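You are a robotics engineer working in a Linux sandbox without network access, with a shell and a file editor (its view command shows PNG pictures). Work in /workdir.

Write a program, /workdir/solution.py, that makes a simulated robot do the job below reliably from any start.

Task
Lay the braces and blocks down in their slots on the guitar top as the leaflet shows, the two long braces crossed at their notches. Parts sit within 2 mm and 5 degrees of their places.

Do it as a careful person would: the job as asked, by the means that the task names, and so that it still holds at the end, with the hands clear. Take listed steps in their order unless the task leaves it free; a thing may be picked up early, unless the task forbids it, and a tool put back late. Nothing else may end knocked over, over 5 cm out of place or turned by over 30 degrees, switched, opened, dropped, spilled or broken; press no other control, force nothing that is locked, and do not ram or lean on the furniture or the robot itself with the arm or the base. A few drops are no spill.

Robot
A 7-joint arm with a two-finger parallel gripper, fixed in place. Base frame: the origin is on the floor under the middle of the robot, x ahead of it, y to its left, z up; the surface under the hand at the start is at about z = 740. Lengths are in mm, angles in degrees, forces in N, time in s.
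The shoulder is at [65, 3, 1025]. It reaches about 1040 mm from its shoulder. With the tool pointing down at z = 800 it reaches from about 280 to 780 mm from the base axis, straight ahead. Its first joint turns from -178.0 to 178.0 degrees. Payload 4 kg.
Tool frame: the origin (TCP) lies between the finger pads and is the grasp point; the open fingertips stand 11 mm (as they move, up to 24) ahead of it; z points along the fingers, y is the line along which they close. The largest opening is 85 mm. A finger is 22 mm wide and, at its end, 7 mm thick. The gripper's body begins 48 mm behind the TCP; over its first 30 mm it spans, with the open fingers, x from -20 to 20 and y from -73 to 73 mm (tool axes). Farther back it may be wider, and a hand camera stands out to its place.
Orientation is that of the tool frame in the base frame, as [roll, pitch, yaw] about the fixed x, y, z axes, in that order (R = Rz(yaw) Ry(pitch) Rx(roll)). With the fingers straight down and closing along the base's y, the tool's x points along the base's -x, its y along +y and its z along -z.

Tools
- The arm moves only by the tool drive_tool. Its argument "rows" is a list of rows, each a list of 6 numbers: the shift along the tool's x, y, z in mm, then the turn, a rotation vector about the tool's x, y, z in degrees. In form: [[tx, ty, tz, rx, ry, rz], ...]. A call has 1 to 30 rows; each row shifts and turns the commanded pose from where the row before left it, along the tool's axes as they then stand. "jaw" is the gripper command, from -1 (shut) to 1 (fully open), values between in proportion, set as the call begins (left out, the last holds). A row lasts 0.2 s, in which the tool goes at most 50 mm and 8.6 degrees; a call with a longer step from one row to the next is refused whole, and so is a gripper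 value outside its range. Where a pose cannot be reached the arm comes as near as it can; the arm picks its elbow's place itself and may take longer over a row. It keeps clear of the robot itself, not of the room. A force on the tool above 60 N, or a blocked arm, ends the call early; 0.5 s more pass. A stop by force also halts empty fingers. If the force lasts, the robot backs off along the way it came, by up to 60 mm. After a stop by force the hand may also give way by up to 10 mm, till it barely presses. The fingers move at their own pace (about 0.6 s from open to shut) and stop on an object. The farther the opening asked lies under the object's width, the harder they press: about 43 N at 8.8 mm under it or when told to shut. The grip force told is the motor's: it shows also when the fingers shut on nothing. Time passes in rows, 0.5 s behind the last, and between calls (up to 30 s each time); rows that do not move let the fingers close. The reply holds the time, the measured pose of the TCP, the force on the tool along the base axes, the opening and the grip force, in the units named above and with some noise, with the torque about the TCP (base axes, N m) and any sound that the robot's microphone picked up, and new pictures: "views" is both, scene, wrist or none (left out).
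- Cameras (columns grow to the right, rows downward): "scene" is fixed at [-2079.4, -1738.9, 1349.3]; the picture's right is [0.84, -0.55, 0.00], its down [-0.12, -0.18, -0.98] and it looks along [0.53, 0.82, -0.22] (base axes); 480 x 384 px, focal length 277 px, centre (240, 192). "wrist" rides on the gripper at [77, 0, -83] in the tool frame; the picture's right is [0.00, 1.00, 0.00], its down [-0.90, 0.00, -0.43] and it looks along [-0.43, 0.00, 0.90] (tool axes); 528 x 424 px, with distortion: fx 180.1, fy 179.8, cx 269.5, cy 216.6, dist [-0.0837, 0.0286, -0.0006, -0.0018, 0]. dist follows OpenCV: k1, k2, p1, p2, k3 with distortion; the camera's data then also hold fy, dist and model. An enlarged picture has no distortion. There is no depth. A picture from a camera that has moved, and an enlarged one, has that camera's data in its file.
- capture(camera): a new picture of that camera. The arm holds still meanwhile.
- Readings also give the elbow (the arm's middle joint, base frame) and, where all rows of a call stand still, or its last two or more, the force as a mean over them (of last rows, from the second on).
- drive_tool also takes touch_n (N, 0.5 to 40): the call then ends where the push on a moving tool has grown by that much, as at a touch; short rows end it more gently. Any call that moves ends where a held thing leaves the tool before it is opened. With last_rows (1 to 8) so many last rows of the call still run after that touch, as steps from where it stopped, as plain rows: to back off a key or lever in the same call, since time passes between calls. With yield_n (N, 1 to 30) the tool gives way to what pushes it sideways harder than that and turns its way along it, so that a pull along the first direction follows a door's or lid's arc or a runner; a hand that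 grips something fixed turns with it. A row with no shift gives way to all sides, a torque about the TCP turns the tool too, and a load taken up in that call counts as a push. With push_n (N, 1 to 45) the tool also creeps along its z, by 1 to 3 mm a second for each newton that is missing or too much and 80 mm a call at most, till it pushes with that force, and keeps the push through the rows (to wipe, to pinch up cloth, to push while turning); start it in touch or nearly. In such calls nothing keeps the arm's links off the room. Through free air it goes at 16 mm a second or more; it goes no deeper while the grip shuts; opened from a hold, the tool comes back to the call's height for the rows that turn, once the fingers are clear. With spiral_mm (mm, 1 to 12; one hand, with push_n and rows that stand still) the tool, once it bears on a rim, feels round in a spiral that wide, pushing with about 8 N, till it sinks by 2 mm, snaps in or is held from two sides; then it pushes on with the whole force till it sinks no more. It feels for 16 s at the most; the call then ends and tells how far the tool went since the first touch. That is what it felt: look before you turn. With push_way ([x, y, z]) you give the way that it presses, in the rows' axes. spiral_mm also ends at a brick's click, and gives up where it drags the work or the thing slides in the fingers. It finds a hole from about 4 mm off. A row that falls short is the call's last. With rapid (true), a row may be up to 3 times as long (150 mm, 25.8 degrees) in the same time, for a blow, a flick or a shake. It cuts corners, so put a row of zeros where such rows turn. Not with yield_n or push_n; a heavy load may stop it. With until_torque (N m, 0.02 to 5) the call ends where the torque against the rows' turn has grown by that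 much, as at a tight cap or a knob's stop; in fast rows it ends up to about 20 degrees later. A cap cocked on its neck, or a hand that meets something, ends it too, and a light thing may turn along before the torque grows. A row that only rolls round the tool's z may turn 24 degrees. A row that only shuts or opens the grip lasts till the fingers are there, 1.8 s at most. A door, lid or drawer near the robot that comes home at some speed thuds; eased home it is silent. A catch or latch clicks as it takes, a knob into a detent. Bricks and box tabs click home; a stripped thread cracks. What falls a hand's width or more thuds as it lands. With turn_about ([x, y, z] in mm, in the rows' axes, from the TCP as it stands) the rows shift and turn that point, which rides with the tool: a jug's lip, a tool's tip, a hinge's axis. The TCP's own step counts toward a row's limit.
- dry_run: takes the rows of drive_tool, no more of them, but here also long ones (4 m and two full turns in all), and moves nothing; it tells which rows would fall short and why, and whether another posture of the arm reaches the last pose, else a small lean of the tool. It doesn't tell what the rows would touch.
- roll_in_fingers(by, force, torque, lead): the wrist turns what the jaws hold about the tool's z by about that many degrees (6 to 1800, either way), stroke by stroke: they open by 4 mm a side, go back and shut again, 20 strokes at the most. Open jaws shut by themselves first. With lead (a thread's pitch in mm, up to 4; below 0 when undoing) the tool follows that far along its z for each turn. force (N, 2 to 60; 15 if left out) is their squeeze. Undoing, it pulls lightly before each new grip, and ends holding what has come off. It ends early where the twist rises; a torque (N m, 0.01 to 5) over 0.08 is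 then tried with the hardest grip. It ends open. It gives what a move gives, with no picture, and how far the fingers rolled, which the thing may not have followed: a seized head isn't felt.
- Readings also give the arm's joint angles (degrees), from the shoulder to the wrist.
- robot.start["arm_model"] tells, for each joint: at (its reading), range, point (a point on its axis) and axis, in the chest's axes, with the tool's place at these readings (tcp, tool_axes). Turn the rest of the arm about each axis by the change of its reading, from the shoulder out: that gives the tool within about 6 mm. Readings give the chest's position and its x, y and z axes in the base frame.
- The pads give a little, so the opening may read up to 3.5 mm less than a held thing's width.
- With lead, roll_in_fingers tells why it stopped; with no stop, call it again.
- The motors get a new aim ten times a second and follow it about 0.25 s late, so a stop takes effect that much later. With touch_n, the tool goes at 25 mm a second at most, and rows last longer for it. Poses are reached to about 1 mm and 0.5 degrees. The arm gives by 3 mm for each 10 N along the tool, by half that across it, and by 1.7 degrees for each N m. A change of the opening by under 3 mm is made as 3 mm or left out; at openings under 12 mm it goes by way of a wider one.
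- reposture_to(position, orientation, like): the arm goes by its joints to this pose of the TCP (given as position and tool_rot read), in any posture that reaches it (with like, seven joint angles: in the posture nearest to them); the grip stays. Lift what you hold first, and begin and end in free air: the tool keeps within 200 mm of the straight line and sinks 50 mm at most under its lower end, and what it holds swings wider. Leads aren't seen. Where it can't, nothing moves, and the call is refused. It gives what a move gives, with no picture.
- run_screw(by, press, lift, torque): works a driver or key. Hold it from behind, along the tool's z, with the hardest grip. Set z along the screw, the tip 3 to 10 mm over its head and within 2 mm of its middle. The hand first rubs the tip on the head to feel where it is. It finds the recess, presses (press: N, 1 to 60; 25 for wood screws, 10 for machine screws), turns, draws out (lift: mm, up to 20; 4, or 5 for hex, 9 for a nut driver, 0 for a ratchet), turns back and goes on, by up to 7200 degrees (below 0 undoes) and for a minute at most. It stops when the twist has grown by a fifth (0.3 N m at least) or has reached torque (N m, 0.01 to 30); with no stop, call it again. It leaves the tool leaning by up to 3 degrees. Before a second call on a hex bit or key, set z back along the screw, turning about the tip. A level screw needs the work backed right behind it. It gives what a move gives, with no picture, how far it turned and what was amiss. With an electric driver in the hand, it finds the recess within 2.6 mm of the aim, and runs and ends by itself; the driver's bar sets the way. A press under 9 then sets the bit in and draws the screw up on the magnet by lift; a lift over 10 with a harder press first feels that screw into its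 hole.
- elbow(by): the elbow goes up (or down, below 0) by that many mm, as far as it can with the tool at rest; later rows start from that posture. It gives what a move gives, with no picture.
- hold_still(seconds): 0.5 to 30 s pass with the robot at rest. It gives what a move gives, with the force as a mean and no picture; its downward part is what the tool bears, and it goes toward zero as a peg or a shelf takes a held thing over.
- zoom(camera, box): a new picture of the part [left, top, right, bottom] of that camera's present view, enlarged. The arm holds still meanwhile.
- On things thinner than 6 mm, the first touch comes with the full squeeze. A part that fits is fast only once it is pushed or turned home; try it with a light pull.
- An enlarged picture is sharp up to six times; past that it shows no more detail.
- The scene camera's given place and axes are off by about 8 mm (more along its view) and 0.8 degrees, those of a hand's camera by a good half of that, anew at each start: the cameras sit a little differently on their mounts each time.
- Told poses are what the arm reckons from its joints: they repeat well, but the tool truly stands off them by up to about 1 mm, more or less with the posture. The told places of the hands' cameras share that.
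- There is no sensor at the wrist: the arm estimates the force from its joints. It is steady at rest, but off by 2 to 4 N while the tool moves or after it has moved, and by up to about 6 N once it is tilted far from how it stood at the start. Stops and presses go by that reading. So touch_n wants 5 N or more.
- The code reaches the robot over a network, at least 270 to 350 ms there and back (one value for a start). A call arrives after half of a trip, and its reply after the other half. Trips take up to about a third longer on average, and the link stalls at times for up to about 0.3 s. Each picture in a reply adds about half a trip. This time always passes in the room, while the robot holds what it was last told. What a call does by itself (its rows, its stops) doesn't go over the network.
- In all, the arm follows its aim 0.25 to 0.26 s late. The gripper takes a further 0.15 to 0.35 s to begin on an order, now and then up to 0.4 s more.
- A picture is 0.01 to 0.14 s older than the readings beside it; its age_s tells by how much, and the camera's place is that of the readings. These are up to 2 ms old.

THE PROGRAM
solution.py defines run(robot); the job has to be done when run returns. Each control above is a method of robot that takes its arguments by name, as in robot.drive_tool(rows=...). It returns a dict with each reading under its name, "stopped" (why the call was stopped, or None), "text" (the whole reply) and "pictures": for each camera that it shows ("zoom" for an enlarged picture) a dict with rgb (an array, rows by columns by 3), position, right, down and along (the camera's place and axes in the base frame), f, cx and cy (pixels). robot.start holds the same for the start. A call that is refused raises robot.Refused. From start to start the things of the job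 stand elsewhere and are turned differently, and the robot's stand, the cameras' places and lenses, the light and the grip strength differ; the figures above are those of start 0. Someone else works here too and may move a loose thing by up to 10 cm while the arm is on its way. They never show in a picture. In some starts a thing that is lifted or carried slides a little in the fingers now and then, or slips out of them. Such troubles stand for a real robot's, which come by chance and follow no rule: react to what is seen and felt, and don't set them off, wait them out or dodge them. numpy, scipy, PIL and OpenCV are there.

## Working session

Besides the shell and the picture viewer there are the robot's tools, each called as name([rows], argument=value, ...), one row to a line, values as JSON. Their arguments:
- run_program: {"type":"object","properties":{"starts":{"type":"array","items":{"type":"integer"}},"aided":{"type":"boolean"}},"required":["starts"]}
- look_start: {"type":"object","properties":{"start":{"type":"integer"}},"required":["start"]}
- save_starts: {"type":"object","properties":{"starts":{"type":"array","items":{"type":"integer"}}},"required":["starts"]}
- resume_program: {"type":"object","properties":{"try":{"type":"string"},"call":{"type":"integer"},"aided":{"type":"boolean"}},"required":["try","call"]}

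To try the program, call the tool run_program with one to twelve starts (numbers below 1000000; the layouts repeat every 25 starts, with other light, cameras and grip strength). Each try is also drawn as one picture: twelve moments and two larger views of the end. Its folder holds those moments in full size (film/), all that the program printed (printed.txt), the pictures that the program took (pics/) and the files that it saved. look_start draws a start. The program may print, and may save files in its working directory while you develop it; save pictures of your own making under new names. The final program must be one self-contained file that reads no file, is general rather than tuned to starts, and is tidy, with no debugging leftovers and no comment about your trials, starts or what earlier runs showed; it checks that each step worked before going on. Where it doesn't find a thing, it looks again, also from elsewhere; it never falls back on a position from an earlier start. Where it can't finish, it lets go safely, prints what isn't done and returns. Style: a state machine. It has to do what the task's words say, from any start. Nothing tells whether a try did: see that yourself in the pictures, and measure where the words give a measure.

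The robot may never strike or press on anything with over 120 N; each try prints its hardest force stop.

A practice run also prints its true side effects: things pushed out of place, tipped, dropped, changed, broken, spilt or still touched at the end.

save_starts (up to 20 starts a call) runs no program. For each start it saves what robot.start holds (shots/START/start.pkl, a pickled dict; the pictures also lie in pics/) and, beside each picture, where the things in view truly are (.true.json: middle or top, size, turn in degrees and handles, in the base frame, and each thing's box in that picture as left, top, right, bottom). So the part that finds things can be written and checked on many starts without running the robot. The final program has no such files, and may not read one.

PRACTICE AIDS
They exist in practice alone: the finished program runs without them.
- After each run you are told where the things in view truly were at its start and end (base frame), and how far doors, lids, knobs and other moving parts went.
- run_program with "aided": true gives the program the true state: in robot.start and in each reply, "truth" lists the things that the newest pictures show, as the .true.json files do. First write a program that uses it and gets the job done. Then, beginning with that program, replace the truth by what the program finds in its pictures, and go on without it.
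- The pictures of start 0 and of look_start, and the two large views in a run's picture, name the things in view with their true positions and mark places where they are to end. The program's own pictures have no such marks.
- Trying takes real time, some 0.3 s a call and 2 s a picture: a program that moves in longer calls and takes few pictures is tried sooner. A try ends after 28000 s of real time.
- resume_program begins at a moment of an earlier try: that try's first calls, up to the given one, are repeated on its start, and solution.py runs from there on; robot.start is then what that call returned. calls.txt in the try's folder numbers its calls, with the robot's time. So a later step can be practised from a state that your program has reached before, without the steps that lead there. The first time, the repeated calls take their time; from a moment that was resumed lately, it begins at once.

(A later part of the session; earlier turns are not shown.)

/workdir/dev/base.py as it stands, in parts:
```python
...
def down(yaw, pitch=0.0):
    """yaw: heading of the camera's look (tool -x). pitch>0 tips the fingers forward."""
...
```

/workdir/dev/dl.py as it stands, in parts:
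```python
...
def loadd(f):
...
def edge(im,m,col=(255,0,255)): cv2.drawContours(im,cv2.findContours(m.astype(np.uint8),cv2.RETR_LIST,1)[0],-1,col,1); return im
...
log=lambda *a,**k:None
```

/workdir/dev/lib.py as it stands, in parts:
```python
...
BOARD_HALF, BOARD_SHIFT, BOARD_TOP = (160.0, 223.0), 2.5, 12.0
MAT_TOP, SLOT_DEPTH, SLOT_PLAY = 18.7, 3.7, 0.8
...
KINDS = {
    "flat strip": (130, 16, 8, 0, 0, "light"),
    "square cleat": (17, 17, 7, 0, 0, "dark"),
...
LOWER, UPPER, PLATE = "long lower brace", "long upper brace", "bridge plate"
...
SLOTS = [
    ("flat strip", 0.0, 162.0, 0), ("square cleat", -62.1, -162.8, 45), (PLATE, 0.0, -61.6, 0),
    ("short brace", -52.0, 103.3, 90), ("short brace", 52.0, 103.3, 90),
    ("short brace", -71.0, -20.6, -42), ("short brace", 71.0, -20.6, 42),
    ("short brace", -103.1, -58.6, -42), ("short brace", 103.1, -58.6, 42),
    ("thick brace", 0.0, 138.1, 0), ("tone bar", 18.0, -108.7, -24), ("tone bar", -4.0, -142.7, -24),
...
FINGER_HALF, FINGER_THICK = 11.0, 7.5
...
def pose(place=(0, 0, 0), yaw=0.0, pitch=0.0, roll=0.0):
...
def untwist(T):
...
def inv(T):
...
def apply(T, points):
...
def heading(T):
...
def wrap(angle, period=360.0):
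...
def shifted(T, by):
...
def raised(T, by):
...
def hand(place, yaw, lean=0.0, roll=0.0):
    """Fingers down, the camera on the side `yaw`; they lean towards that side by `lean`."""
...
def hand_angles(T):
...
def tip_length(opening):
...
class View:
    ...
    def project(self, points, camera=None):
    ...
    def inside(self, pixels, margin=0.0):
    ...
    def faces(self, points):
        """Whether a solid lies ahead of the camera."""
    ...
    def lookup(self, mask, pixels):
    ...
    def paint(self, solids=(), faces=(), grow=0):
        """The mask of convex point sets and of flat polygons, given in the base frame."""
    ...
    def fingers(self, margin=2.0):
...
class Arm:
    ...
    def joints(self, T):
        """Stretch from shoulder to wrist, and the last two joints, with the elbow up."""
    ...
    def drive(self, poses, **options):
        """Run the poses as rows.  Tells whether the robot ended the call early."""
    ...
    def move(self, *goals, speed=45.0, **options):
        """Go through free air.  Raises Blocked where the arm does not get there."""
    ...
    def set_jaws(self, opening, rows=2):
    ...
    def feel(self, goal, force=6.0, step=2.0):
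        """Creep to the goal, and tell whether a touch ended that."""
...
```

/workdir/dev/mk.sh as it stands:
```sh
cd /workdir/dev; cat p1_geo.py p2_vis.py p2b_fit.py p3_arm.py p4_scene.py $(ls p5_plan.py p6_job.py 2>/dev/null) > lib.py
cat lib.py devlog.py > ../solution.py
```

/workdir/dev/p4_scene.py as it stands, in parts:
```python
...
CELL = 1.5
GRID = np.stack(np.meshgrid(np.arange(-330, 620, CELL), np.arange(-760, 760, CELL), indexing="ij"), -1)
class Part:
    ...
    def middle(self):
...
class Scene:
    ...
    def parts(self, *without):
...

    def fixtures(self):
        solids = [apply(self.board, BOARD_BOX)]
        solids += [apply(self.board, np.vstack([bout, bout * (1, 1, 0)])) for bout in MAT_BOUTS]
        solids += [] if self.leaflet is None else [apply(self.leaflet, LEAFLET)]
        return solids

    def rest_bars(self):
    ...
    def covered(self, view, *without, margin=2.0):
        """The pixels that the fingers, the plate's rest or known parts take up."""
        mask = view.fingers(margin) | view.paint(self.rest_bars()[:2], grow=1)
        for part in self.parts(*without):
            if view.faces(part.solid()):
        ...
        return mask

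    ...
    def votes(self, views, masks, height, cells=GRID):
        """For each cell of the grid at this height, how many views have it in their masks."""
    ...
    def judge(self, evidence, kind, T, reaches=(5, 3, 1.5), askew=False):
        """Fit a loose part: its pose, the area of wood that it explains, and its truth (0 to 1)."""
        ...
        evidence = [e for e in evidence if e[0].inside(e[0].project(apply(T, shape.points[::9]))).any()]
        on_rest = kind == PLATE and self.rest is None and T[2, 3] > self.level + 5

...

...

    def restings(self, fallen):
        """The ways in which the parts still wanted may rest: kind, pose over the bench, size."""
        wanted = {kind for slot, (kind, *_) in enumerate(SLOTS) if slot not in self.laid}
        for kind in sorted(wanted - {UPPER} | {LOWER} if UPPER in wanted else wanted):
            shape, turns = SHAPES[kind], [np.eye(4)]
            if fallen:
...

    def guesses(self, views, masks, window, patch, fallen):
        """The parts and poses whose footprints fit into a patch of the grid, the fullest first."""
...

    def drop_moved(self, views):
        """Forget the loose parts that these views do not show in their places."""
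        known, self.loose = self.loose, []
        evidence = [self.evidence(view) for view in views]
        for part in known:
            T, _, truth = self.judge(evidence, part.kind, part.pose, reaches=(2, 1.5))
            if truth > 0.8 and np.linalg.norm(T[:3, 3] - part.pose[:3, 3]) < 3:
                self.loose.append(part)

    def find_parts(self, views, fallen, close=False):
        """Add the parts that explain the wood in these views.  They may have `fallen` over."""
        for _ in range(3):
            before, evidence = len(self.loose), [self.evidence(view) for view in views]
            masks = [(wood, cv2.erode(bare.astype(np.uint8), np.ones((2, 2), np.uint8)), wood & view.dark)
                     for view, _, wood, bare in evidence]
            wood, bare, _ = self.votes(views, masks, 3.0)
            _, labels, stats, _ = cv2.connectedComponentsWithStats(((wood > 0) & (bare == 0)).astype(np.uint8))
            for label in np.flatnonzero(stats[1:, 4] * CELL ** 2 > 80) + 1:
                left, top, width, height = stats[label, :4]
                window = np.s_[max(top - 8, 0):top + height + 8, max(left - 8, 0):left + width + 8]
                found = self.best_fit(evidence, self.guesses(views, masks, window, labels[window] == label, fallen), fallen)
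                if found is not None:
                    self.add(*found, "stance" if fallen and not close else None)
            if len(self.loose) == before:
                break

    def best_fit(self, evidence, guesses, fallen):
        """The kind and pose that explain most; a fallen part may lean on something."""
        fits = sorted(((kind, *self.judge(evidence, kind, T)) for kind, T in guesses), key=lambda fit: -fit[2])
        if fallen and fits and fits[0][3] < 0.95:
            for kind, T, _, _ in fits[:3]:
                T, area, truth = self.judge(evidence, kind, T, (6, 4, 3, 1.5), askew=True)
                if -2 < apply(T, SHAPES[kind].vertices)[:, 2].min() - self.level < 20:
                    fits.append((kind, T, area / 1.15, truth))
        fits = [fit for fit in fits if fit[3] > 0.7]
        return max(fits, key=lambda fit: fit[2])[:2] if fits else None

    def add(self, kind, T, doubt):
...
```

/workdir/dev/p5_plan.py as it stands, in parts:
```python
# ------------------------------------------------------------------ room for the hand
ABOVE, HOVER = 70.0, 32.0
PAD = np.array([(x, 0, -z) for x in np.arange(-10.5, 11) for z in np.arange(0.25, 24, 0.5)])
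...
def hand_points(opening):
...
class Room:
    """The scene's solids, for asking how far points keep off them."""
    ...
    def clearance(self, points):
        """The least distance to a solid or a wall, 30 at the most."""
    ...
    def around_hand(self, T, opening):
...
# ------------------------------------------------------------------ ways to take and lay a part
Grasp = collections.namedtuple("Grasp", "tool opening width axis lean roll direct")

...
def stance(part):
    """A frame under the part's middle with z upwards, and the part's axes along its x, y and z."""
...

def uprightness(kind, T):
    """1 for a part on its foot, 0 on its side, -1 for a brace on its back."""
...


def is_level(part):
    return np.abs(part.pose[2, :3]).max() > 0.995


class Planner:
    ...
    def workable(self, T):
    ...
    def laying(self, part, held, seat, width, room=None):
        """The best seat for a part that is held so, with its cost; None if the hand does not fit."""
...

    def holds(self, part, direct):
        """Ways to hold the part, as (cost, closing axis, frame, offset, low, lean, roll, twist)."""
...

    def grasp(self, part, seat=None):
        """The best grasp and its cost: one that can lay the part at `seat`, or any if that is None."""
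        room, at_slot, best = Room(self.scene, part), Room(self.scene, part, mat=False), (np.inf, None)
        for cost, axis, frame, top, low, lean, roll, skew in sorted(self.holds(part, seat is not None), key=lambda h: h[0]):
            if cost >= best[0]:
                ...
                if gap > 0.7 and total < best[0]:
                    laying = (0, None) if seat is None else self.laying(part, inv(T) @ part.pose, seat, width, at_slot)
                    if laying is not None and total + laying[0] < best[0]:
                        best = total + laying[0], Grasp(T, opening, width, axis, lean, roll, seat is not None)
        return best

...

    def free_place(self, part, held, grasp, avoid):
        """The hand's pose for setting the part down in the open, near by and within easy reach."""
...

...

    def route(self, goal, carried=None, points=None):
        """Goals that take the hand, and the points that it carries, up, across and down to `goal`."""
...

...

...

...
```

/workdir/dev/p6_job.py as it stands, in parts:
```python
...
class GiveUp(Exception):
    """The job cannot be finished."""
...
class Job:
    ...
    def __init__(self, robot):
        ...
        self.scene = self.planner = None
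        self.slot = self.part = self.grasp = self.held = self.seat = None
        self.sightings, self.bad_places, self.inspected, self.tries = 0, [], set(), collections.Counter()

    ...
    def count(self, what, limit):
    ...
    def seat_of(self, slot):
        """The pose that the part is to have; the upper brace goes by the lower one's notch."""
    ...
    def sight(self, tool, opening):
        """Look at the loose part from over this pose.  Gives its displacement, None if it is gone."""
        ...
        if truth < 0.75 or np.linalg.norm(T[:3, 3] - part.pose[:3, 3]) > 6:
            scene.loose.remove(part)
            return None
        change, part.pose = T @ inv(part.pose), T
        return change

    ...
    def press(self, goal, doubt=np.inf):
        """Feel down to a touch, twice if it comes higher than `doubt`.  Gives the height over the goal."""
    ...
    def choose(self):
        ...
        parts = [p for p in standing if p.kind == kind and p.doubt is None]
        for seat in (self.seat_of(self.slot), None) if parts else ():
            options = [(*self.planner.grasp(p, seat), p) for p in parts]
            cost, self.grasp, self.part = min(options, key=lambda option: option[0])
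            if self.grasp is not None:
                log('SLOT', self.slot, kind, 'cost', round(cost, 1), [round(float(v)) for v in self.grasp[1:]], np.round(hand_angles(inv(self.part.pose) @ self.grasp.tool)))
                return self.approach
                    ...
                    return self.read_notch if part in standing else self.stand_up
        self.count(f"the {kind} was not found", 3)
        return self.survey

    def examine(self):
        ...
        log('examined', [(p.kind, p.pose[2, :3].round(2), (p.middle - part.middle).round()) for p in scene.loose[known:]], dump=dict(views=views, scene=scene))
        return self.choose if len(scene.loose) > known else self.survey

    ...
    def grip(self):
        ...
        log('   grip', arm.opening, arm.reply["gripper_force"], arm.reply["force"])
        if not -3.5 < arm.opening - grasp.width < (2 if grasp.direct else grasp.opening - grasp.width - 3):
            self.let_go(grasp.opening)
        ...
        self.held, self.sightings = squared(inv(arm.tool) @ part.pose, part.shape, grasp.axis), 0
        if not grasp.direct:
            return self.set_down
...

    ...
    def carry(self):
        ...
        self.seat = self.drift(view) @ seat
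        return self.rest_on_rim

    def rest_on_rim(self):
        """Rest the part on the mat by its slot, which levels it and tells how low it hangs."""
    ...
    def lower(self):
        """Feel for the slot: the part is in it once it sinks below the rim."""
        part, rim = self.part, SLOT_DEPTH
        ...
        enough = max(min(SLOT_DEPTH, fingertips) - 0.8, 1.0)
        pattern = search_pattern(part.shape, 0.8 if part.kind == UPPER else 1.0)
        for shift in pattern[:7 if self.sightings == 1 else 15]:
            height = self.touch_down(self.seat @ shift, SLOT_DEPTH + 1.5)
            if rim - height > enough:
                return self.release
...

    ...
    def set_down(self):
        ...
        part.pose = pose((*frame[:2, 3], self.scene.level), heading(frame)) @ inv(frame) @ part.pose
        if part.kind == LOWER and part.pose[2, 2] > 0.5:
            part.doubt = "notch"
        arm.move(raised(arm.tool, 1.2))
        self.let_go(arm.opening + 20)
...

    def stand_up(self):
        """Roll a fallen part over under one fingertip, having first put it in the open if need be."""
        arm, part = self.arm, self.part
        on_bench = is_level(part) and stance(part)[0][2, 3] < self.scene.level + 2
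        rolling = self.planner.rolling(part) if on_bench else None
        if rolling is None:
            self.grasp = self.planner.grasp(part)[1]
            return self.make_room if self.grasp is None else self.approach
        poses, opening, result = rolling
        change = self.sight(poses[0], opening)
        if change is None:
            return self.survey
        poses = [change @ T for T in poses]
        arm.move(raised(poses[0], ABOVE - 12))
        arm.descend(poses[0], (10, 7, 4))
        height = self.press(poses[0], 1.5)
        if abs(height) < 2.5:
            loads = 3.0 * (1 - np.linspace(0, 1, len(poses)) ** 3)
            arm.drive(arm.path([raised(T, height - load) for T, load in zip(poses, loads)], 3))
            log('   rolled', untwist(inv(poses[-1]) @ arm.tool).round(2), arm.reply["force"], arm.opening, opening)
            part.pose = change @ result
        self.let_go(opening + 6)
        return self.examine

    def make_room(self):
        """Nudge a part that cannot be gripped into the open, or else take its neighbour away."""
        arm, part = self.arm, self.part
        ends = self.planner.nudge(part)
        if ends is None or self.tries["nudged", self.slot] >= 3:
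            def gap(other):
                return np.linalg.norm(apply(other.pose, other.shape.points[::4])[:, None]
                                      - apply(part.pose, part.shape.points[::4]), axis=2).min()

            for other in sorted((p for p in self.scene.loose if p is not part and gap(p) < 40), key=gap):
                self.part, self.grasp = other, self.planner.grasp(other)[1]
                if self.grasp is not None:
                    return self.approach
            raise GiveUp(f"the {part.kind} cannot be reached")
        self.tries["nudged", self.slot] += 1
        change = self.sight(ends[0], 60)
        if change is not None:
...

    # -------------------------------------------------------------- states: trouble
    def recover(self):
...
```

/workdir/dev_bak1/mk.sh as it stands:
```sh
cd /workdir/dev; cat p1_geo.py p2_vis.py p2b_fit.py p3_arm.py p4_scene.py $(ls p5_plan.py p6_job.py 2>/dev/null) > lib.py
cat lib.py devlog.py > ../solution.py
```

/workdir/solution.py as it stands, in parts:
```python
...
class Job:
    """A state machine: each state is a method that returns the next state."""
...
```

View /workdir/pics/a.png

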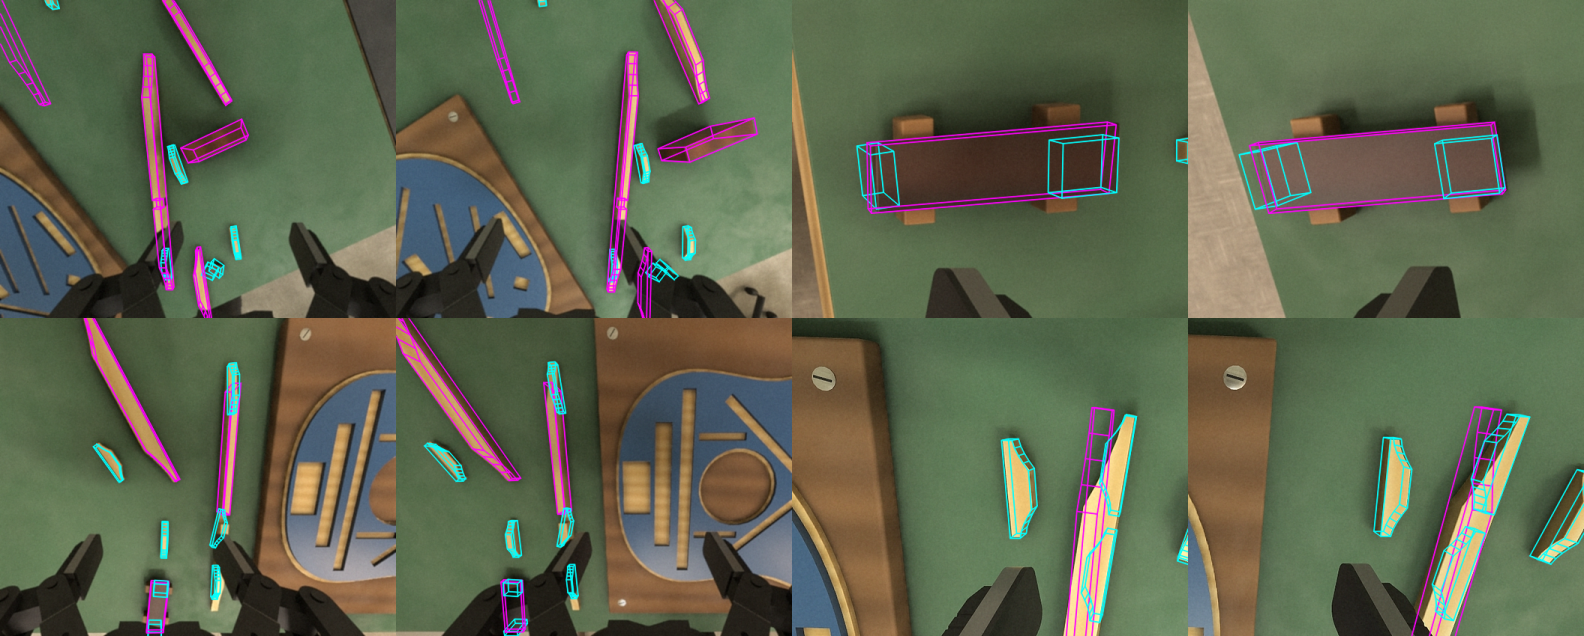

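```bash
cd /workdir/dev; cp -r /workdir/dev /workdir/dev_bak2; cat > ed.py <<'EOF'
def sub(f,a,b,n=1):
    s=open(f).read(); assert s.count(a)>=1,(f,a[:60]); assert n==0 or s.count(a)==n,(f,a[:60],s.count(a)); open(f,'w').write(s.replace(a,b))
def between(f,a,b,new):
    s=open(f).read(); i=s.index(a); j=s.index(b,i); open(f,'w').write(s[:i]+new+s[j:])
EOF
cat > e1.py <<'EOF'
from ed import *
f='p4_scene.py'
sub(f,'''    def fixtures(self):''','''    def missing(self):
        """The kinds of which a part is neither laid nor known on the bench; long braces count alike."""
        def tally(kinds):
            return collections.Counter(LOWER if kind == UPPER else kind for kind in kinds)

        return sorted(tally(slot[0] for slot in SLOTS) - tally(part.kind for part in self.parts()))

    def fixtures(self):''')
sub(f,'''        mask = view.fingers(margin) | view.paint(self.rest_bars()[:2], grow=1)
        for part in self.parts(*without):''','''        mask, parts = view.fingers(margin), self.parts(*without)
        mask |= view.paint(self.rest_bars()[:3 if any(p.kind == PLATE for p in parts) else 2], grow=1)
        for part in parts:''')
between(f,'''        """The ways in which the parts still wanted''','''            shape, turns =''','''        """The ways in which the missing parts may rest: kind, pose over the bench, size."""
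        for kind in self.missing():
''')
between(f,'''    def drop_moved''','''    def best_fit''','''    def drop_moved(self, views):
        """Forget the loose parts whose places these views show without them."""
        for part in list(self.loose):
            points = apply(part.pose, part.shape.points[::5])
            showing = [view for view in views if view.faces(points) and view.inside(view.project(points), 8).mean() > 0.3]
            evidence = [self.evidence(view, part) for view in showing]
            if any((~view.lookup(unknown, view.project(points))).mean() > 0.3 for view, unknown, _, _ in evidence):
                T, _, truth = self.judge(evidence, part.kind, part.pose, reaches=(2, 1.5))
                if truth < 0.8 or np.linalg.norm(T[:3, 3] - part.pose[:3, 3]) > 3:
                    self.loose.remove(part)

    def find_parts(self, views, fallen, close=False):
        """Add the missing parts that explain the wood in these views.  They may have `fallen` over."""
        on_rest = np.zeros(GRID.shape[:2], bool)
        if self.rest is not None and PLATE in self.missing():
            local = apply(inv(self.rest) @ self.board, np.dstack([GRID, on_rest]))
            on_rest = (np.abs(local[..., :2]) < (32, 11)).all(-1)
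        while self.missing():
            evidence, fits = [self.evidence(view) for view in views], []
            masks = [(wood, cv2.erode(bare.astype(np.uint8), np.ones((2, 2), np.uint8)), wood & view.dark)
                     for view, _, wood, bare in evidence]
            wood, bare, _ = self.votes(views, masks, 3.0)
            patches = ((wood > 0) | on_rest) & (bare == 0)
            _, labels, stats, _ = cv2.connectedComponentsWithStats(patches.astype(np.uint8))
            for label in np.flatnonzero(stats[1:, 4] * CELL ** 2 > 80) + 1:
                left, top, width, height = stats[label, :4]
                window = np.s_[max(top - 8, 0):top + height + 8, max(left - 8, 0):left + width + 8]
                fits += self.best_fit(evidence, self.guesses(views, masks, window, labels[window] == label, fallen), fallen)
            if not fits:
                break
            for kind, T, _, _ in sorted(fits, key=lambda fit: -fit[3]):
                if kind in self.missing():
                    self.add(kind, T, "stance" if fallen and not close else None)

''')
sub(f,'''        """The kind and pose that explain most; a fallen part may lean on something."""''','''        """The fit that explains most, as a list of one or none.  A fallen part may lean on something."""''')
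sub(f,'''        fits = [fit for fit in fits if fit[3] > 0.7]
        return max(fits, key=lambda fit: fit[2])[:2] if fits else None''','''        return sorted((fit for fit in fits if fit[3] > 0.7), key=lambda fit: -fit[2])[:1]''')

f='p5_plan.py'
sub(f,'''Grasp = collections.namedtuple("Grasp", "tool opening width axis lean roll direct")''',
'''# `lean` and `roll` are those of the hand as it sets the part down.
Grasp = collections.namedtuple("Grasp", "tool opening width axis lean roll purpose")
Stroke = collections.namedtuple("Stroke", "start end arc")
LAY, MOVE, TURN = "lay in its slot", "move into the open", "turn onto its foot"''')
sub(f,'ABOVE, HOVER = 70.0, 32.0','ABOVE, HOVER, MOST_LEAN = 70.0, 32.0, 68.0')
between(f,'def uprightness','def is_level','''def rights(part, frame):
    """Whether a quarter turn that brings the frame's x upwards gets the part nearer to its foot."""
    before, after = part.pose[2, 2], frame[:3, 0] @ part.pose[:3, 2]
    return after > before + 0.5 if part.shape.scalloped else abs(after) > 0.5


''')
between(f,'    def holds(','    def grasp(','''    def holds(self, part, purpose):
        """Ways to hold the part, as (cost, closing axis, frame, top, tips' height, lean, roll, skew)."""
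        frame, axes = stance(part)
        shape, height = part.shape, part.shape.size[axes[2]]
        for turn in (0, 180, 90, 270):
            along, across = axes[:2] if turn % 180 == 0 else axes[1::-1]
            span, width = shape.size[[along, across]]
            if width > 70 or (shape.scalloped and axes[2] == 2 and across == 0):
                continue
            best, best_lean, reach = 0.0, 0, max(span / 2 - 8, 5)
            if purpose == LAY:
                lows = {max(SLOT_DEPTH + 0.7, height - d) if height > 5 else 1.0
                        for d in (min(0.62 * height, 19), 0.42 * height, 4.0)}
                best, reach = 42.0 if span > 250 else 0.0, 25 if span > 100 else 0.15 * span
                tilts = [(lean, 0, 0) for lean in (0, 6, -6, 12, -12, 18, 24)
                         if abs(lean) < 2.2 * height and (across == 1 or span == width)]
            elif purpose == TURN:
                lows, best, best_lean, reach = {max(1.0, height - 20)}, max(0.0, 9.5 - span / 2), MOST_LEAN - 90, 1
                tilts = [(lean, 0, 0) for lean in (0, -11, -22) if rights(part, frame @ pose(yaw=turn))
                         and -lean < 3.5 * (height - 7) + 1 and MOST_LEAN - lean > np.degrees(np.arctan2(span, height)) + 10]
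            else:
                lows = {max(1.0, height - 22), max(1.0, 0.45 * height), max(1.0, height - 4.0)}
                reach = max(shape.rise[0, 0] - FINGER_HALF, 1) if shape.scalloped and across == 2 else reach
                tilts = list(itertools.product((0, 10, -10, 20, -20, 30, 40), (0, 7, -7, 14, -14), (0, 20, -20, 35, -35)))
            for offset, low, (lean, roll, skew) in itertools.product(
                    best + reach * np.array([0, 0.3, -0.3, 0.6, -0.6, 1, -1]), lows, tilts):
                top = height if axes[2] != 2 or along else shape.top(offset)
                if top - low - (width + 11) * abs(np.sin(np.radians(roll))) > 2.5:
                    cost = (3 * abs(offset - best) / reach + 5 * (low - min(lows)) / height
                            + ((lean - best_lean) / 10) ** 2 + (roll / 4) ** 2 + (skew / 9) ** 2)
                    yield cost, across, frame @ pose(yaw=turn) @ pose((offset, 0, 0)), top, low, lean, roll, skew

''')
sub(f,'''    def grasp(self, part, seat=None):
        """The best grasp and its cost: one that can lay the part at `seat`, or any if that is None."""''',
'''    def grasp(self, part, purpose, seat=None):
        """The cost of the best grasp for this purpose, and the grasp; None if there is no room for one."""''')
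sub(f,"sorted(self.holds(part, seat is not None), key","sorted(self.holds(part, purpose), key")
sub(f,'''                    laying = (0, None) if seat is None else self.laying(part, inv(T) @ part.pose, seat, width, at_slot)''',
'''                    laying = self.laying(part, inv(T) @ part.pose, seat, width, at_slot) if purpose == LAY else (0,)''')
sub(f,'''Grasp(T, opening, width, axis, lean, roll, seat is not None)''','''Grasp(T, opening, width, axis,
                                                        MOST_LEAN if purpose == TURN else lean, roll / 2, purpose)''')
between(f,'    def free_place(','    def route(','''    def walls(self, lengths):
        """Frames at the foot of the board's side edges, that far from a corner, x pointing outwards."""
        return [self.scene.board @ pose((end * (BOARD_HALF[0] - length), BOARD_SHIFT + side * BOARD_HALF[1], 0), 90 * side)
                for length, end, side in itertools.product(lengths, (1, -1), (1, -1))]

    def places(self, part, held, grasp):
        """The hand's poses, but for their height, that may do for setting the part down; the best first."""
        scene, here, options = self.scene, self.arm.tool, []
        facing = (hand((0, 0, 0), 0, grasp.lean, grasp.roll) @ held)[:3, 2]
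        if part.shape.scalloped and part.shape.length > 70 and abs(facing[2]) < 0.5:
            for wall in self.walls((25, 60, 100)):
                tool = hand((0, 0, 0), heading(wall) - np.degrees(np.arctan2(facing[1], facing[0])), grasp.lean, grasp.roll)
                yield shifted(tool, apply(wall, (24, 0, 0)) - (tool @ held)[:3, 3]), 10.0
            return
        for x, y, turn in itertools.product(range(-140, 400, 30), range(-540, 541, 30), range(-120, 121, 30)):
            tool = hand(apply(scene.board, (x, y, 0)), heading(scene.board) + turn, grasp.lean, grasp.roll)
            if 370 < np.linalg.norm((tool[:3, 3] - self.arm.shoulder)[:2]) < 660 and abs(y) > BOARD_HALF[1] + 30:
                outwards = (tool @ held)[:3, 2] @ scene.board[:3, 0]
                options.append((np.linalg.norm((tool - here)[:2, 3]) + abs(wrap(hand_angles(tool)[0] - hand_angles(here)[0]))
                                - 300 * outwards + 2 * max(0, abs(turn) - 90), tool))
        options.sort(key=lambda option: option[0])
        yield from ((tool, margin) for margin in (29.0, 15.0) for _, tool in options)

    def free_place(self, part, held, grasp, avoid):
        """The hand's pose for setting the part down: in the open, or by the board if it is to be rolled up."""
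        room, scene = Room(self.scene, part), self.scene
        points = apply(held, part.shape.points[::3])
        solid = np.vstack([apply(held, part.shape.vertices), hand_points(round(grasp.width))])
        for tool, margin in self.places(part, held, grasp):
            tool = raised(tool, scene.level - apply(tool, solid)[:, 2].min())
            if (self.workable(tool) and all(np.linalg.norm((tool[:3, 3] - other)[:2]) > 70 for other in avoid)
                    and (apply(room.to_board @ tool, points)[:, :2] > scene.bounds[0] + 25).all()
                    and room.clearance(apply(tool, points)) > margin
                    and room.around_hand(tool, min(grasp.width + 20, 85)) > 4):
                return tool
        return None

    def best_stroke(self, part, options):
        """Of (worth, stroke) pairs, the best one that the shut hand has room for."""
        room, good = Room(self.scene, part), []
        for worth, stroke in options:
            gaps = [room.around_hand(T, 0) for T in stroke[:2]]
            if gaps[0] > 2 and gaps[1] > 0.5 and all(self.workable(T) for T in stroke[:2]):
                good.append((worth + 3 * min(gaps[0], 5) - abs(self.arm.joints(stroke.start)[2]) / 100, stroke))
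        return max(good, key=lambda option: option[0], default=(0, None))[1]

    def nudge(self, part):
        """A slanting push on the part's end that swings it into the open."""
        frame, axes = stance(part)
        length, width = part.shape.size[axes[:2]]
        x, y, tip = length / 2 + FINGER_HALF + 3, width / 2 + FINGER_THICK - 5, tip_length(0)
        return self.best_stroke(part, (
            (way, Stroke(frame @ hand((end * x, side * y, tip), turn),
                         frame @ hand((end * (x - 3 - way), side * (y + way), tip + 1.5), turn), []))
            for turn, end, side, way in itertools.product((0, 180), (1, -1), (1, -1), (22, 16, 11, 7))))

    def tipping(self, part):
        """A push that topples a part that stands tall, or rolls a flat one up against the board's edge."""
        room, (frame, axes), options = Room(self.scene, part), stance(part), []
        width, height = part.shape.size[axes[1:]]
        for side, turn in itertools.product((frame @ pose(yaw=yaw) for yaw in (90, 270)), (0, 180)):
            if not rights(part, side):
                continue
            way, arc = height, []
            if width > height:
                gaps = [apply(inv(wall), side[:3, 3])[0] - width / 2 for wall in self.walls((0,))
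                        if wall[:3, 0] @ side[:3, 0] > 0.96 and abs(apply(room.to_board, side[:3, 3])[0]) < BOARD_HALF[0] - 15]
                if not gaps or not -2 < gaps[0] < 35:
                    continue
                way = gaps[0] + 4
                arc = [side[:3, :3] @ (3 * np.sin(a) + width * (np.cos(a) - 1) - 1.2, 0,
                                       (width - 2.5) * np.sin(a) + (height - 3) * (np.cos(a) - 1))
                       for a in np.radians(np.arange(0, 91, 7.5))]
            elif room.clearance(apply(side @ pose((-height - width, 0, 0)) @ inv(side), part.solid())) < 5:
                continue
            x, tip = width / 2 + FINGER_HALF, tip_length(0)
            options.append((0, Stroke(side @ hand((x + 7, 0, tip), turn), side @ hand((x - way, 0, tip + height - 3), turn), arc)))
        return self.best_stroke(part, options)

''')

f='p6_job.py'
sub(f,"self.slot = self.part = self.grasp = self.held = self.seat = None","self.slot = self.part = self.grasp = self.held = self.seat = self.stroke = None")
sub(f,'''        for seat in (self.seat_of(self.slot), None) if parts else ():
            options = [(*self.planner.grasp(p, seat), p) for p in parts]''','''        for purpose in (LAY, MOVE) if parts else ():
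            options = [(*self.planner.grasp(p, purpose, self.seat_of(self.slot)), p) for p in parts]''')
sub(f,"[round(float(v)) for v in self.grasp[1:]]","[round(float(v)) for v in self.grasp[1:-1]], purpose[:4]")
sub(f,'''        self.count(f"the {kind} was not found", 3)
''','''        if self.count(f"the {kind} was not found", 4) > 1:
            scene.loose.clear()
''')
sub(f,'''        scene.loose.remove(part)
        known = len(scene.loose)
        scene.find_parts''','''        scene.loose.remove(part)
        scene.drop_moved(views)
        known = len(scene.loose)
        scene.find_parts''')
sub(f,"return self.choose if len(scene.loose) > known else self.survey","return self.survey if scene.missing() else self.choose")
sub(f,"(2 if grasp.direct else grasp.opening - grasp.width - 3)","(grasp.opening - grasp.width - 3 if grasp.purpose == MOVE else 2)")
sub(f,"        if not grasp.direct:","        if grasp.purpose != LAY:")
sub(f,'''        return self.rest_on_rim

''','''        return self.lower if part.shape.height < SLOT_DEPTH + 1 else self.rest_on_rim

''')
between(f,'''        """Feel for the slot: the part''','''        pattern =''','''        """Feel for the slot: the part is in it once it sinks below the rim, if the fingers let it."""
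        part, rim = self.part, SLOT_DEPTH
        fingertips = apply(inv(self.held), hand_points(round(self.grasp.width)))[:, 2].min()
        enough = min(SLOT_DEPTH, fingertips) - 0.8
''')
sub(f,"if rim - height > enough:","if rim - height > enough or enough < 1.0:")
sub(f,'''        if part.kind == LOWER and part.pose[2, 2] > 0.5:
            part.doubt = "notch"
''','''        if self.grasp.purpose == TURN or part.pose[2, 2] < 0.5:
            part.doubt = "stance"
''')
between(f,'    def stand_up(','''    # -------------------------------------------------------------- states: trouble''','''    def stand_up(self):
        """Turn a fallen part over in the hand or by a push, or first bring it to where that can be done."""
        part = self.part
        if is_level(part) and stance(part)[0][2, 3] < self.scene.level + 2:
            self.grasp = self.planner.grasp(part, TURN)[1]
            if self.grasp is not None:
                return self.approach
            self.stroke = self.planner.tipping(part)
            if self.stroke is not None:
                return self.push
        self.grasp = self.planner.grasp(part, MOVE)[1]
        return self.make_room if self.grasp is None else self.approach

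    def make_room(self):
        """Nudge a part that cannot be gripped into the open, or else take its neighbour away."""
        part = self.part
        self.stroke = self.planner.nudge(part)
        if self.stroke is not None and self.tries["nudges", self.slot] < 3:
            self.tries["nudges", self.slot] += 1
            return self.push

        def gap(other):
            return np.linalg.norm(apply(other.pose, other.shape.points[::4])[:, None]
                                  - apply(part.pose, part.shape.points[::4]), axis=2).min()

        for other in sorted((p for p in self.scene.loose if p is not part and gap(p) < 40), key=gap):
            self.part, self.grasp = other, self.planner.grasp(other, MOVE)[1]
            if self.grasp is not None:
                return self.approach
        raise GiveUp(f"the {part.kind} cannot be reached")

    def push(self):
        """Make the planned stroke with the shut fingers, its height taken from a touch on the bench."""
        arm = self.arm
        change = self.sight(self.stroke.start, 60)
        if change is None:
            return self.survey
        start, end = change @ self.stroke.start, change @ self.stroke.end
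        arm.move(raised(start, 45), jaw=-1)
        arm.set_jaws(0, 3)
        arm.move(raised(start, 25))
        height = self.press(start, 2.0)
        if height < 2.0:
            end = raised(end, height)
            arm.move(raised(start, end[2, 3] - start[2, 3]))
            touched = arm.feel(end, 9, 2)
            log('   pushed', untwist(inv(end) @ arm.tool).round(2), arm.reply["stopped"])
            if touched and self.stroke.arc:
                arm.drive([shifted(raised(arm.tool, end[2, 3] - arm.tool[2, 3]), step) for step in self.stroke.arc])
            self.part.pose = shifted(self.part.pose, (end - start)[:3, 3] * (0.6, 0.6, 0))
        arm.move(raised(arm.tool, 8), raised(arm.tool, ABOVE))
        return self.examine

''')
EOF
python3 e1.py && sh mk.sh && cat > t33.py <<'EOF'
from dl import *
import sys,time
for a in sys.argv[1:]:
    r,n,mode=a.split(':'); D=loadd(f'../runs/{r}/d{int(n):03d}.pkl'); S=D['scene']; t=time.time()
    if mode=='new': S.loose=[]; S.rest=None; S.find_parts(D['views'],False)
    elif mode=='clear': S.loose=[]; S.find_parts(D['views'],True)
    else:
        k=int(mode); S.loose=S.loose[:len(S.loose)-k]; n0=len(S.loose); S.drop_moved(D['views']); n1=len(S.loose); S.find_parts(D['views'],True); print(' dropped',n0-n1,[(p.kind,p.pose[2,:3].round(2).tolist(),p.middle.round().tolist()) for p in S.loose[n1:]])
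    bad=[(p.kind,p.middle.round()) for p in S.loose if D['truth'] and min(np.linalg.norm(p.middle-x['centre']) for x in D['truth'])>4 and any(v.inside(v.project(p.middle),60) for v in D['views'][-1:])]
    print(a,len(S.loose),'missing',S.missing(),'bad',bad,'tilted',[p.kind for p in S.loose if p.pose[2,2]<.99],round(time.time()-t,1))
EOF
python3 t33.py 016_start0:23:0 016_start0:23:clear 016_start0:7:5 016_start2:18:4 016_start2:12:2 016_start2:12:clear 017_start5:6:2 015_start1:1:new 015_start7:1:new 015_start8:1:new 015_start10:1:new 015_start3:1:new
```

```text
 dropped 0 [('bridge plate', [-0.0, 0.02, 1.0], [564.0, 29.0, 750.0])]
016_start0:23:0 14 missing [] bad [] tilted ['tone bar', 'tail block'] 3.0
016_start0:23:clear 14 missing [] bad [] tilted ['tone bar', 'tail block'] 25.6
 dropped 2 [('short brace', [0.0, -0.0, 1.0], [144.0, -416.0, 745.0]), ('long lower brace', [0.0, -0.0, 1.0], [170.0, -519.0, 748.0]), ('tone bar', [-0.0, 1.0, -0.0], [89.0, -393.0, 744.0]), ('square cleat', [-0.0, 1.0, -0.0], [76.0, -434.0, 748.0])]
016_start0:7:5 16 missing [] bad [('short brace', array([ 144., -416.,  745.])), ('square cleat', array([  76., -434.,  748.]))] tilted ['tone bar', 'square cleat'] 4.1
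 dropped 0 []
016_start2:18:4 17 missing ['long lower brace'] bad [('square cleat', array([330., 278., 751.]))] tilted ['short brace', 'tone bar', 'square cleat', 'thick brace'] 0.4
 dropped 0 [('bridge plate', [0.0, -0.0, 1.0], [307.0, 282.0, 751.0])]
016_start2:12:2 16 missing [] bad [('bridge plate', array([307., 282., 751.]))] tilted ['short brace', 'tone bar'] 2.6
016_start2:12:clear 16 missing [] bad [('tail block', array([300., 287., 760.])), ('square cleat', array([268., 286., 748.]))] tilted ['tail block', 'square cleat', 'short brace', 'tone bar'] 29.5
 dropped 2 [('short brace', [-0.0, 1.0, -0.0], [674.0, 178.0, 743.0])]
017_start5:6:2 15 missing ['long lower brace'] bad [] tilted ['short brace'] 0.7
015_start1:1:new 16 missing [] bad [] tilted [] 7.7
015_start7:1:new 16 missing [] bad [] tilted [] 8.3
015_start8:1:new 16 missing [] bad [] tilted [] 7.6
015_start10:1:new 16 missing [] bad [] tilted [] 6.4
015_start3:1:new 16 missing [] bad [] tilted [] 6.7
```

```bash
cd /workdir/dev; cat > e2.py <<'EOF'
from ed import *
f='p4_scene.py'
between(f,'''        on_rest = np.zeros(GRID''','''        while self.missing()''','')
sub(f,'''            patches = ((wood > 0) | on_rest) & (bare == 0)
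            _, labels, stats, _ = cv2.connectedComponentsWithStats(patches.astype(np.uint8))''',
'''            _, labels, stats, _ = cv2.connectedComponentsWithStats(((wood > 0) & (bare == 0)).astype(np.uint8))''')
sub(f,'''        mask, parts = view.fingers(margin), self.parts(*without)
        mask |= view.paint(self.rest_bars()[:3 if any(p.kind == PLATE for p in parts) else 2], grow=1)
        for part in parts:''','''        bars = 0 if PLATE in self.missing() else 2 if any(p.kind == PLATE for p in without) else 3
        mask = view.fingers(margin) | view.paint(self.rest_bars()[:bars], grow=1)
        for part in self.parts(*without):''')
sub(f,"on_rest = kind == PLATE and self.rest is None and T[2, 3] > self.level + 5","on_rest = kind == PLATE and T[2, 3] > self.level + 5 and PLATE in self.missing()")
EOF
python3 e2.py; sh mk.sh; python3 t33.py 016_start0:23:0 016_start0:23:clear 016_start2:12:2 016_start2:12:clear; cat > t34.py <<'EOF'
from dl import *
import sys
for a,k in (('016_start0:7',LOWER),('016_start2:18',LOWER),('017_start5:6',LOWER)):
    r,n=a.split(':'); D=loadd(f'../runs/{r}/d{int(n):03d}.pkl'); S=D['scene']
    print([(t['name'][:10],t['centre'],t['yaw'],t['tilt']) for t in D['truth'] if 'long' in t['name']])
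    good=[p for p in S.loose if 'long' not in p.kind and not (p.kind=='flat strip' and p.pose[2,2]<.5) and (min(np.linalg.norm(p.middle-x['centre'])+99*(x['name']!=p.kind) for x in D['truth'])<4 or S.loose.index(p)<len(S.loose)-5)]
    S.loose=good; n=len(good); S.missing=lambda: [LOWER] if len(S.loose)<n+2 else []
    bf=S.best_fit
    def best_fit(e,g,f):
        if g: print('  guesses',[(k[:6],T[2,:3].round().tolist(),T[:2,3].round().tolist(),np.round(S.judge(e,k,T)[1:],2).tolist()) for k,T in g])
        return bf(e,g,f)
    S.best_fit=best_fit
    S.find_parts(D['views'],True); print(a,[(p.kind,p.pose[2,:3].round(2).tolist(),p.middle.round().tolist()) for p in S.loose[n:]])
EOF
python3 t34.py
```

```text
 dropped 0 [('bridge plate', [-0.0, 0.0, 1.0], [565.0, 28.0, 752.0])]
016_start0:23:0 14 missing [] bad [] tilted ['tone bar', 'tail block'] 2.2
016_start0:23:clear 14 missing [] bad [] tilted ['tone bar', 'tail block'] 19.4
 dropped 0 [('bridge plate', [-0.0, -0.0, 1.0], [302.0, 283.0, 751.0])]
016_start2:12:2 16 missing [] bad [] tilted ['short brace', 'tone bar'] 2.0
016_start2:12:clear 16 missing [] bad [] tilted ['short brace', 'tone bar'] 23.0
[('long lower', [588.0, -111.0, 748.0], -47.0, 0), ('long upper', [170.0, -518.0, 748.0], -75.0, 0)]
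  guesses [('long l', [0.0, 1.0, 0.0], [161.0, -520.0], [7360.47, 0.7]), ('long l', [0.0, -1.0, 0.0], [177.0, -515.0], [6195.83, 0.57]), ('long l', [0.0, 0.0, 1.0], [170.0, -519.0], [12699.35, 1.0]), ('long l', [0.0, 0.0, -1.0], [170.0, -519.0], [7946.89, 0.9])]
016_start0:7 [('long lower brace', [0.0, -0.0, 1.0], [170.0, -519.0, 748.0])]
[('long lower', [434.0, 206.0, 748.0], 0.0, 0), ('long upper', [462.0, -325.0, 748.0], -2.0, 0)]
016_start2:18 []
[('long lower', [295.0, 556.0, 748.0], -144.0, 0), ('long upper', [613.0, 87.0, 744.0], 36.0, 90)]
017_start5:6 []
```

```bash
cd /workdir/dev; cat > hook_roll.py <<'EOF'

# ---- dev experiment: tip parts over, then let the job deal with them
def _exp(self):
    J=self; arm,S=J.arm,J.scene
    def go(state):
        while state is not None and state!=J.choose:
            log('state',state.__name__); state=state()
    for kind in _KINDS:
      try:
        log('EXP',kind); J.slot=0
        for attempt in range(2):
            opts=[]
            for p in S.loose:
                if p.kind!=kind: continue
                frame=stance(p)[0]; w,h=p.shape.size[1:]
                for yaw,turn in itertools.product((90,270),(0,180)):
                    side=frame@pose(yaw=yaw); x,tip=w/2+FINGER_HALF,tip_length(0)
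                    if Room(S,p).clearance(apply(side@pose((-h-w,0,0))@inv(side),p.solid()))<8: continue
                    st=J.planner.best_stroke(p,[(0,Stroke(side@hand((x+7,0,tip),turn),side@hand((x-0.6*h,0,tip+h-2.5),turn),[]))])
                    if st: opts.append((abs(arm.joints(st.start)[2]),st,p))
            if opts: break
            c=[(J.planner.grasp(p,MOVE),p) for p in S.loose if p.kind==kind]
            (cost,J.grasp),J.part=min(c,key=lambda o:o[0][0]); go(J.approach)
        _,J.stroke,J.part=min(opts,key=lambda o:o[0]); m=J.part.middle
        go(J.push)
        if kind=='short brace':
            for _ in range(4):
                J.part=next((p for p in S.loose if p.kind==kind and (p.pose[2,2]<.9 or p.doubt)),None)
                if J.part is None: break
                go(J.examine if J.part.doubt else J.stand_up)
      except Exception as e:
        import traceback; log('EXC',traceback.format_exc()[-300:]); J.held=None; arm.command=arm.tool; arm.move(raised(arm.tool,80),jaw=0.5)
    class L(dict):
        def __contains__(s,k): return k not in _SLOTS or dict.__contains__(s,k)
    S.laid=L()
_KINDS=['short brace','thick brace','tail block',LOWER]
_SLOTS=(9,12,13,14)
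_first=[True]
_choose=Job.choose
def _ch(self):
    if _first[0]: _first[0]=False; _exp(self)
    return _choose(self)
_ch.__name__='choose'; Job.choose=_ch
def review(self): pass
Job.review=review
EOF
sh mk.sh; cat hook_roll.py >> ../solution.py; cat > lg.sh <<'EOF'
#!/bin/sh
# usage: lg.sh run [pattern]
grep -vE "   at |state (choose|approach|grip|carry|rest_on_rim|lower|release|press_home|check)" /workdir/runs/$1/log.txt | grep -E "${2:-.}" | sed 's/array(//g; s/  */ /g; s/stopped in row \([0-9]*\): the force on the tool changed.*/touch\1/' | cut -c1-${3:-130}
EOF
chmod +x lg.sh
```

```text
(no output)
```

run_program(starts=[2,5], aided=true)

```text
start 2: the program ran to its end; ended at 689 s after 359 calls; force stops 0; side effects: none; picture: runs/018_start2/film.png
truly, at the start (base frame, mm): long lower brace middle [446.0, 199.0, 748.0], turned 3.0 degrees; long upper brace middle [461.0, -326.0, 748.0], turned -2.0 degrees; thick brace middle [514.0, 239.0, 749.0], turned -1.0 degrees; tone bar middle [358.0, -372.0, 747.0], turned -11.0 degrees; tone bar middle [569.0, -372.0, 747.0], turned 5.0 degrees; short brace middle [428.0, -434.0, 745.0], turned 10.0 degrees; short brace middle [481.0, 325.0, 745.0], turned 30.0 degrees; short brace middle [468.0, -374.0, 745.0], turned 37.0 degrees; short brace middle [391.0, 273.0, 745.0], turned -2.0 degrees; short brace middle [643.0, -409.0, 745.0], turned -22.0 degrees; short brace middle [655.0, 270.0, 745.0], turned -8.0 degrees; flat strip middle [773.0, 156.0, 744.0], turned 58.0 degrees; neck block middle [713.0, -503.0, 760.0], turned 72.0 degrees; tail block middle [480.0, -541.0, 760.0], turned -69.0 degrees; bridge plate middle [303.0, 282.0, 752.0], turned -5.0 degrees; square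 cleat middle [325.0, -438.0, 743.0], turned 131.0 degrees
truly, at the end (base frame, mm): long lower brace middle [445.0, 210.0, 748.0], turned 2.0 degrees; long upper brace middle [461.0, -326.0, 748.0], turned -2.0 degrees; thick brace middle [559.0, 284.0, 749.0], turned 30.0 degrees; tone bar middle [358.0, -372.0, 747.0], turned -11.0 degrees; tone bar middle [569.0, -372.0, 747.0], turned 5.0 degrees; short brace middle [428.0, -434.0, 745.0], turned 10.0 degrees; short brace middle [481.0, 325.0, 745.0], turned 30.0 degrees; short brace middle [464.0, -368.0, 745.0], turned 37.0 degrees; short brace middle [391.0, 273.0, 745.0], turned -2.0 degrees; short brace middle [643.0, -409.0, 745.0], turned -22.0 degrees; short brace middle [655.0, 270.0, 745.0], turned -8.0 degrees; flat strip middle [773.0, 156.0, 744.0], turned 58.0 degrees; neck block middle [713.0, -503.0, 760.0], turned 72.0 degrees; tail block middle [456.0, -551.0, 747.0], turned -69.0 degrees; bridge plate middle [303.0, 282.0, 752.0], turned -5.0 degrees; plate rest middle [303.0, 282.0, 745.0], turned -5.0 degrees
Not finished: the thick brace would not go into slot 10. Not laid: thick brace, long lower brace, long upper brace, tail block

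start 5: the program ran to its end; ended at 702 s after 368 calls; force stops 0; side effects: none; picture: runs/018_start5/film.png
truly, at the start (base frame, mm): long lower brace middle [295.0, 556.0, 748.0], turned -144.0 degrees; long upper brace middle [615.0, 86.0, 748.0], turned 39.0 degrees; thick brace middle [231.0, 563.0, 749.0], turned 47.0 degrees; tone bar middle [681.0, -71.0, 747.0], turned 155.0 degrees; tone bar middle [857.0, 253.0, 747.0], turned 92.0 degrees; short brace middle [476.0, 23.0, 745.0], turned 60.0 degrees; short brace middle [671.0, 219.0, 745.0], turned 35.0 degrees; neck block middle [856.0, 27.0, 760.0], turned -19.0 degrees; tail block middle [781.0, 17.0, 760.0], turned 133.0 degrees; square cleat middle [682.0, 17.0, 743.0], turned 27.0 degrees; bracing leaflet middle [637.0, 501.0, 873.0], turned -41.0 degrees
truly, at the end (base frame, mm): long lower brace middle [295.0, 556.0, 748.0], turned -144.0 degrees; long upper brace middle [621.0, 80.0, 748.0], turned 39.0 degrees; thick brace middle [44.0, 641.0, 749.0], turned 44.0 degrees; tone bar middle [681.0, -71.0, 747.0], turned 155.0 degrees; tone bar middle [857.0, 253.0, 747.0], turned 92.0 degrees; short brace middle [476.0, 23.0, 745.0], turned 60.0 degrees; short brace middle [98.0, 545.0, 745.0], turned 17.0 degrees; short brace middle [671.0, 219.0, 745.0], turned 35.0 degrees; short brace middle [170.0, 560.0, 745.0], turned 57.0 degrees; short brace middle [725.0, 110.0, 745.0], turned 28.0 degrees; short brace middle [228.0, 685.0, 745.0], turned 14.0 degrees; flat strip middle [149.0, 669.0, 744.0], turned -131.0 degrees; neck block middle [856.0, 27.0, 760.0], turned -19.0 degrees; tail block middle [672.0, -145.0, 747.0], turned 135.0 degrees; bridge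 plate middle [58.0, 448.0, 752.0], turned 56.0 degrees; square cleat middle [682.0, 17.0, 743.0], turned 27.0 degrees
Not finished: the thick brace would not go into slot 10. Not laid: thick brace, long lower brace, long upper brace, tail block
```

```bash
cd /workdir/dev; ./lg.sh 018_start2 | sed -n 5,75p; ./lg.sh 018_start5 "EXP|push|examined|SLOT|TROUBLE|EXC|grip" | head -40
```

```text
 63.4 found 16 [] #1
 63.4 EXP short brace 
 63.4 state push 
 76.8 look [ 0.72 -0.05 -0.09] 1.0 #2
 86.1 touch [-0.25 -0.76 -0.39 0.1 -0.2 0.16] [-1.4, -0.3, -0.1] 
 89.8 pushed [ 0.38 -0.07 -0.5 -0.1 0.2 0.06] None 
 91.7 state examine 
 98.8 examined [('short brace', [-0., 0., 1.]), [ 1., -1., -0.]))] #3
 98.8 EXP thick brace 
 104.1 look [-0.23 -0.61 -0.11] 1.0 #4
 111.1 down [-0.24 -0.27 0.25 -0.2 0.3 0.01] None 
 112.9 grip 12.0 32.1 [0.0, 1.1, -0.3] 
 112.9 state set_down 
 120.9 touch [0.9 0.19 0.13 0. 0. 0.02] [-0.8, 0.7, 1.4] 
 125.8 state push 
 129.7 look [ 0.51 -0.71 0.31] 1.0 #5
 138.9 touch [-1.16 -0.23 -0.25 0. -0.2 0.01] [-1.1, 0.2, 1.7] 
 143.0 pushed [ 0.22 0.53 -0.5 0. -0.2 0.01] None 
 144.8 state examine 
 152.0 examined [('thick brace', [-0., -0., 1.]), [-0., 0., -0.]))] #6
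 152.0 EXP tail block 
 152.0 state push 
 158.5 look [ 0.08 -0.75 1.25] 0.99 #7
 168.4 touch [-0.25 -0.62 -0.21 0.3 0.1 0.06] [-1.2, 0.6, 1.2] 
 173.8 pushed [ 0.18 -0.45 -0.1 0. -0.1 0.06] None 
 176.4 state examine 
 184.4 examined [('tail block', [ 0., 1., -0.]), [ -7., -3., -12.]))] #8
 184.4 EXP long lower brace 
 184.4 state push 
 191.4 look [-0.16 0.03 0.01] 0.99 #9
 200.4 touch [-0.33 0.53 -0.13 0.2 0.1 -0.05] [-2.8, -0.5, 1.1] 
 204.4 pushed [ 0.52 -0.35 -0.4 -0.1 0. -0.05] None 
 206.2 state examine 
 213.4 examined [] #10
 213.4 state survey 
 243.9 found 16 ['bridge 1.00', 'long l 1.00'] #11
 243.9 state examine 
 255.0 examined [('bridge plate', [ 0. , -0.21, 0.98]), [ 2., -1., -0.]))] #12
 255.0 state examine 
 261.1 examined [] #13
 261.1 state survey 
 289.3 found 16 ['long l 1.00'] #14
 289.3 state examine 
 300.0 examined [] #15
 300.0 state survey 
 327.2 found 16 ['long l 1.00'] #16
 327.2 state examine 
 337.0 examined [] #17
 337.0 state survey 
 364.0 found 16 ['long l 1.00', 'bridge 1.00'] #18
 364.0 state examine 
 374.4 examined [] #19
 374.4 state survey 
 401.5 found 16 ['bridge 1.00', 'long l 1.00'] #20
 401.5 state examine 
 413.7 examined [('bridge plate', [-0., -0., 1.]), [ 1., -1., 0.]))] #21
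 413.7 state examine 
 419.7 examined [] #22
 419.7 state survey 
 446.1 found 16 ['long l 1.00', 'bridge 1.00'] #23
 446.1 state examine 
 457.1 examined [] #24
 457.1 state survey 
 482.9 found 16 ['bridge 1.00', 'long l 1.00'] #25
 482.9 state examine 
 493.6 examined [('bridge plate', [ 0. , -0.21, 0.98]), [ 2., -2., -0.]))] #26
 493.6 state examine 
 499.9 examined [] #27
 499.9 state survey 
 525.5 found 16 ['long l 1.00'] #28
 525.5 state examine 
 64.0 EXP short brace 
 64.0 state push 
 88.9 pushed [-0.37 -0.87 0.3 0. -0.3 0.15] None 
 98.3 examined [('short brace', [-0. , -0.01, 1. ]), [-0., 0., -1.]))] #3
 98.3 EXP thick brace 
 111.2 grip 12.0 42.1 [0.5, 0.0, 1.6] 
 124.6 state push 
 141.9 pushed [ 0.14 -0.43 -0.6 0.1 -0. -0.1 ] None 
 143.7 EXC log('state',state.__name__); state=state()
 145.6 EXP tail block 
 161.1 grip 62.0 41.8 [0.0, 0.5, 1.3] 
 173.8 state push 
 190.8 pushed [ 0.26 0.1 0.3 0.2 -0.1 0.08] None 
 200.0 examined [('tail block', [ 0., 1., -0.]), [ -1., -2., -13.]))] #8
 200.0 EXP long lower brace 
 200.0 state push 
 216.8 pushed [-0.79 -0.33 -0. -0.2 -0.3 -0.16] None 
 225.9 examined [] #10
 263.6 examined [] #12
 299.1 examined [('bridge plate', [-0.01, 0.04, 1. ]), [-0., 0., -1.]))] #14
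 307.4 examined [('short brace', [-0., 0., 1.]), [ 1., 1., -1.]))] #15
 314.3 examined [] #16
 352.8 examined [] #18
 390.3 examined [] #20
 427.7 examined [] #22
 465.9 examined [] #24
 504.0 examined [] #26
 543.1 examined [] #28
 582.2 examined [] #30
 620.2 examined [('bridge plate', [-0. , 0.02, 1. ]), [ 1., 0., -1.]))] #32
 628.5 examined [] #33
 667.0 examined [] #35
```

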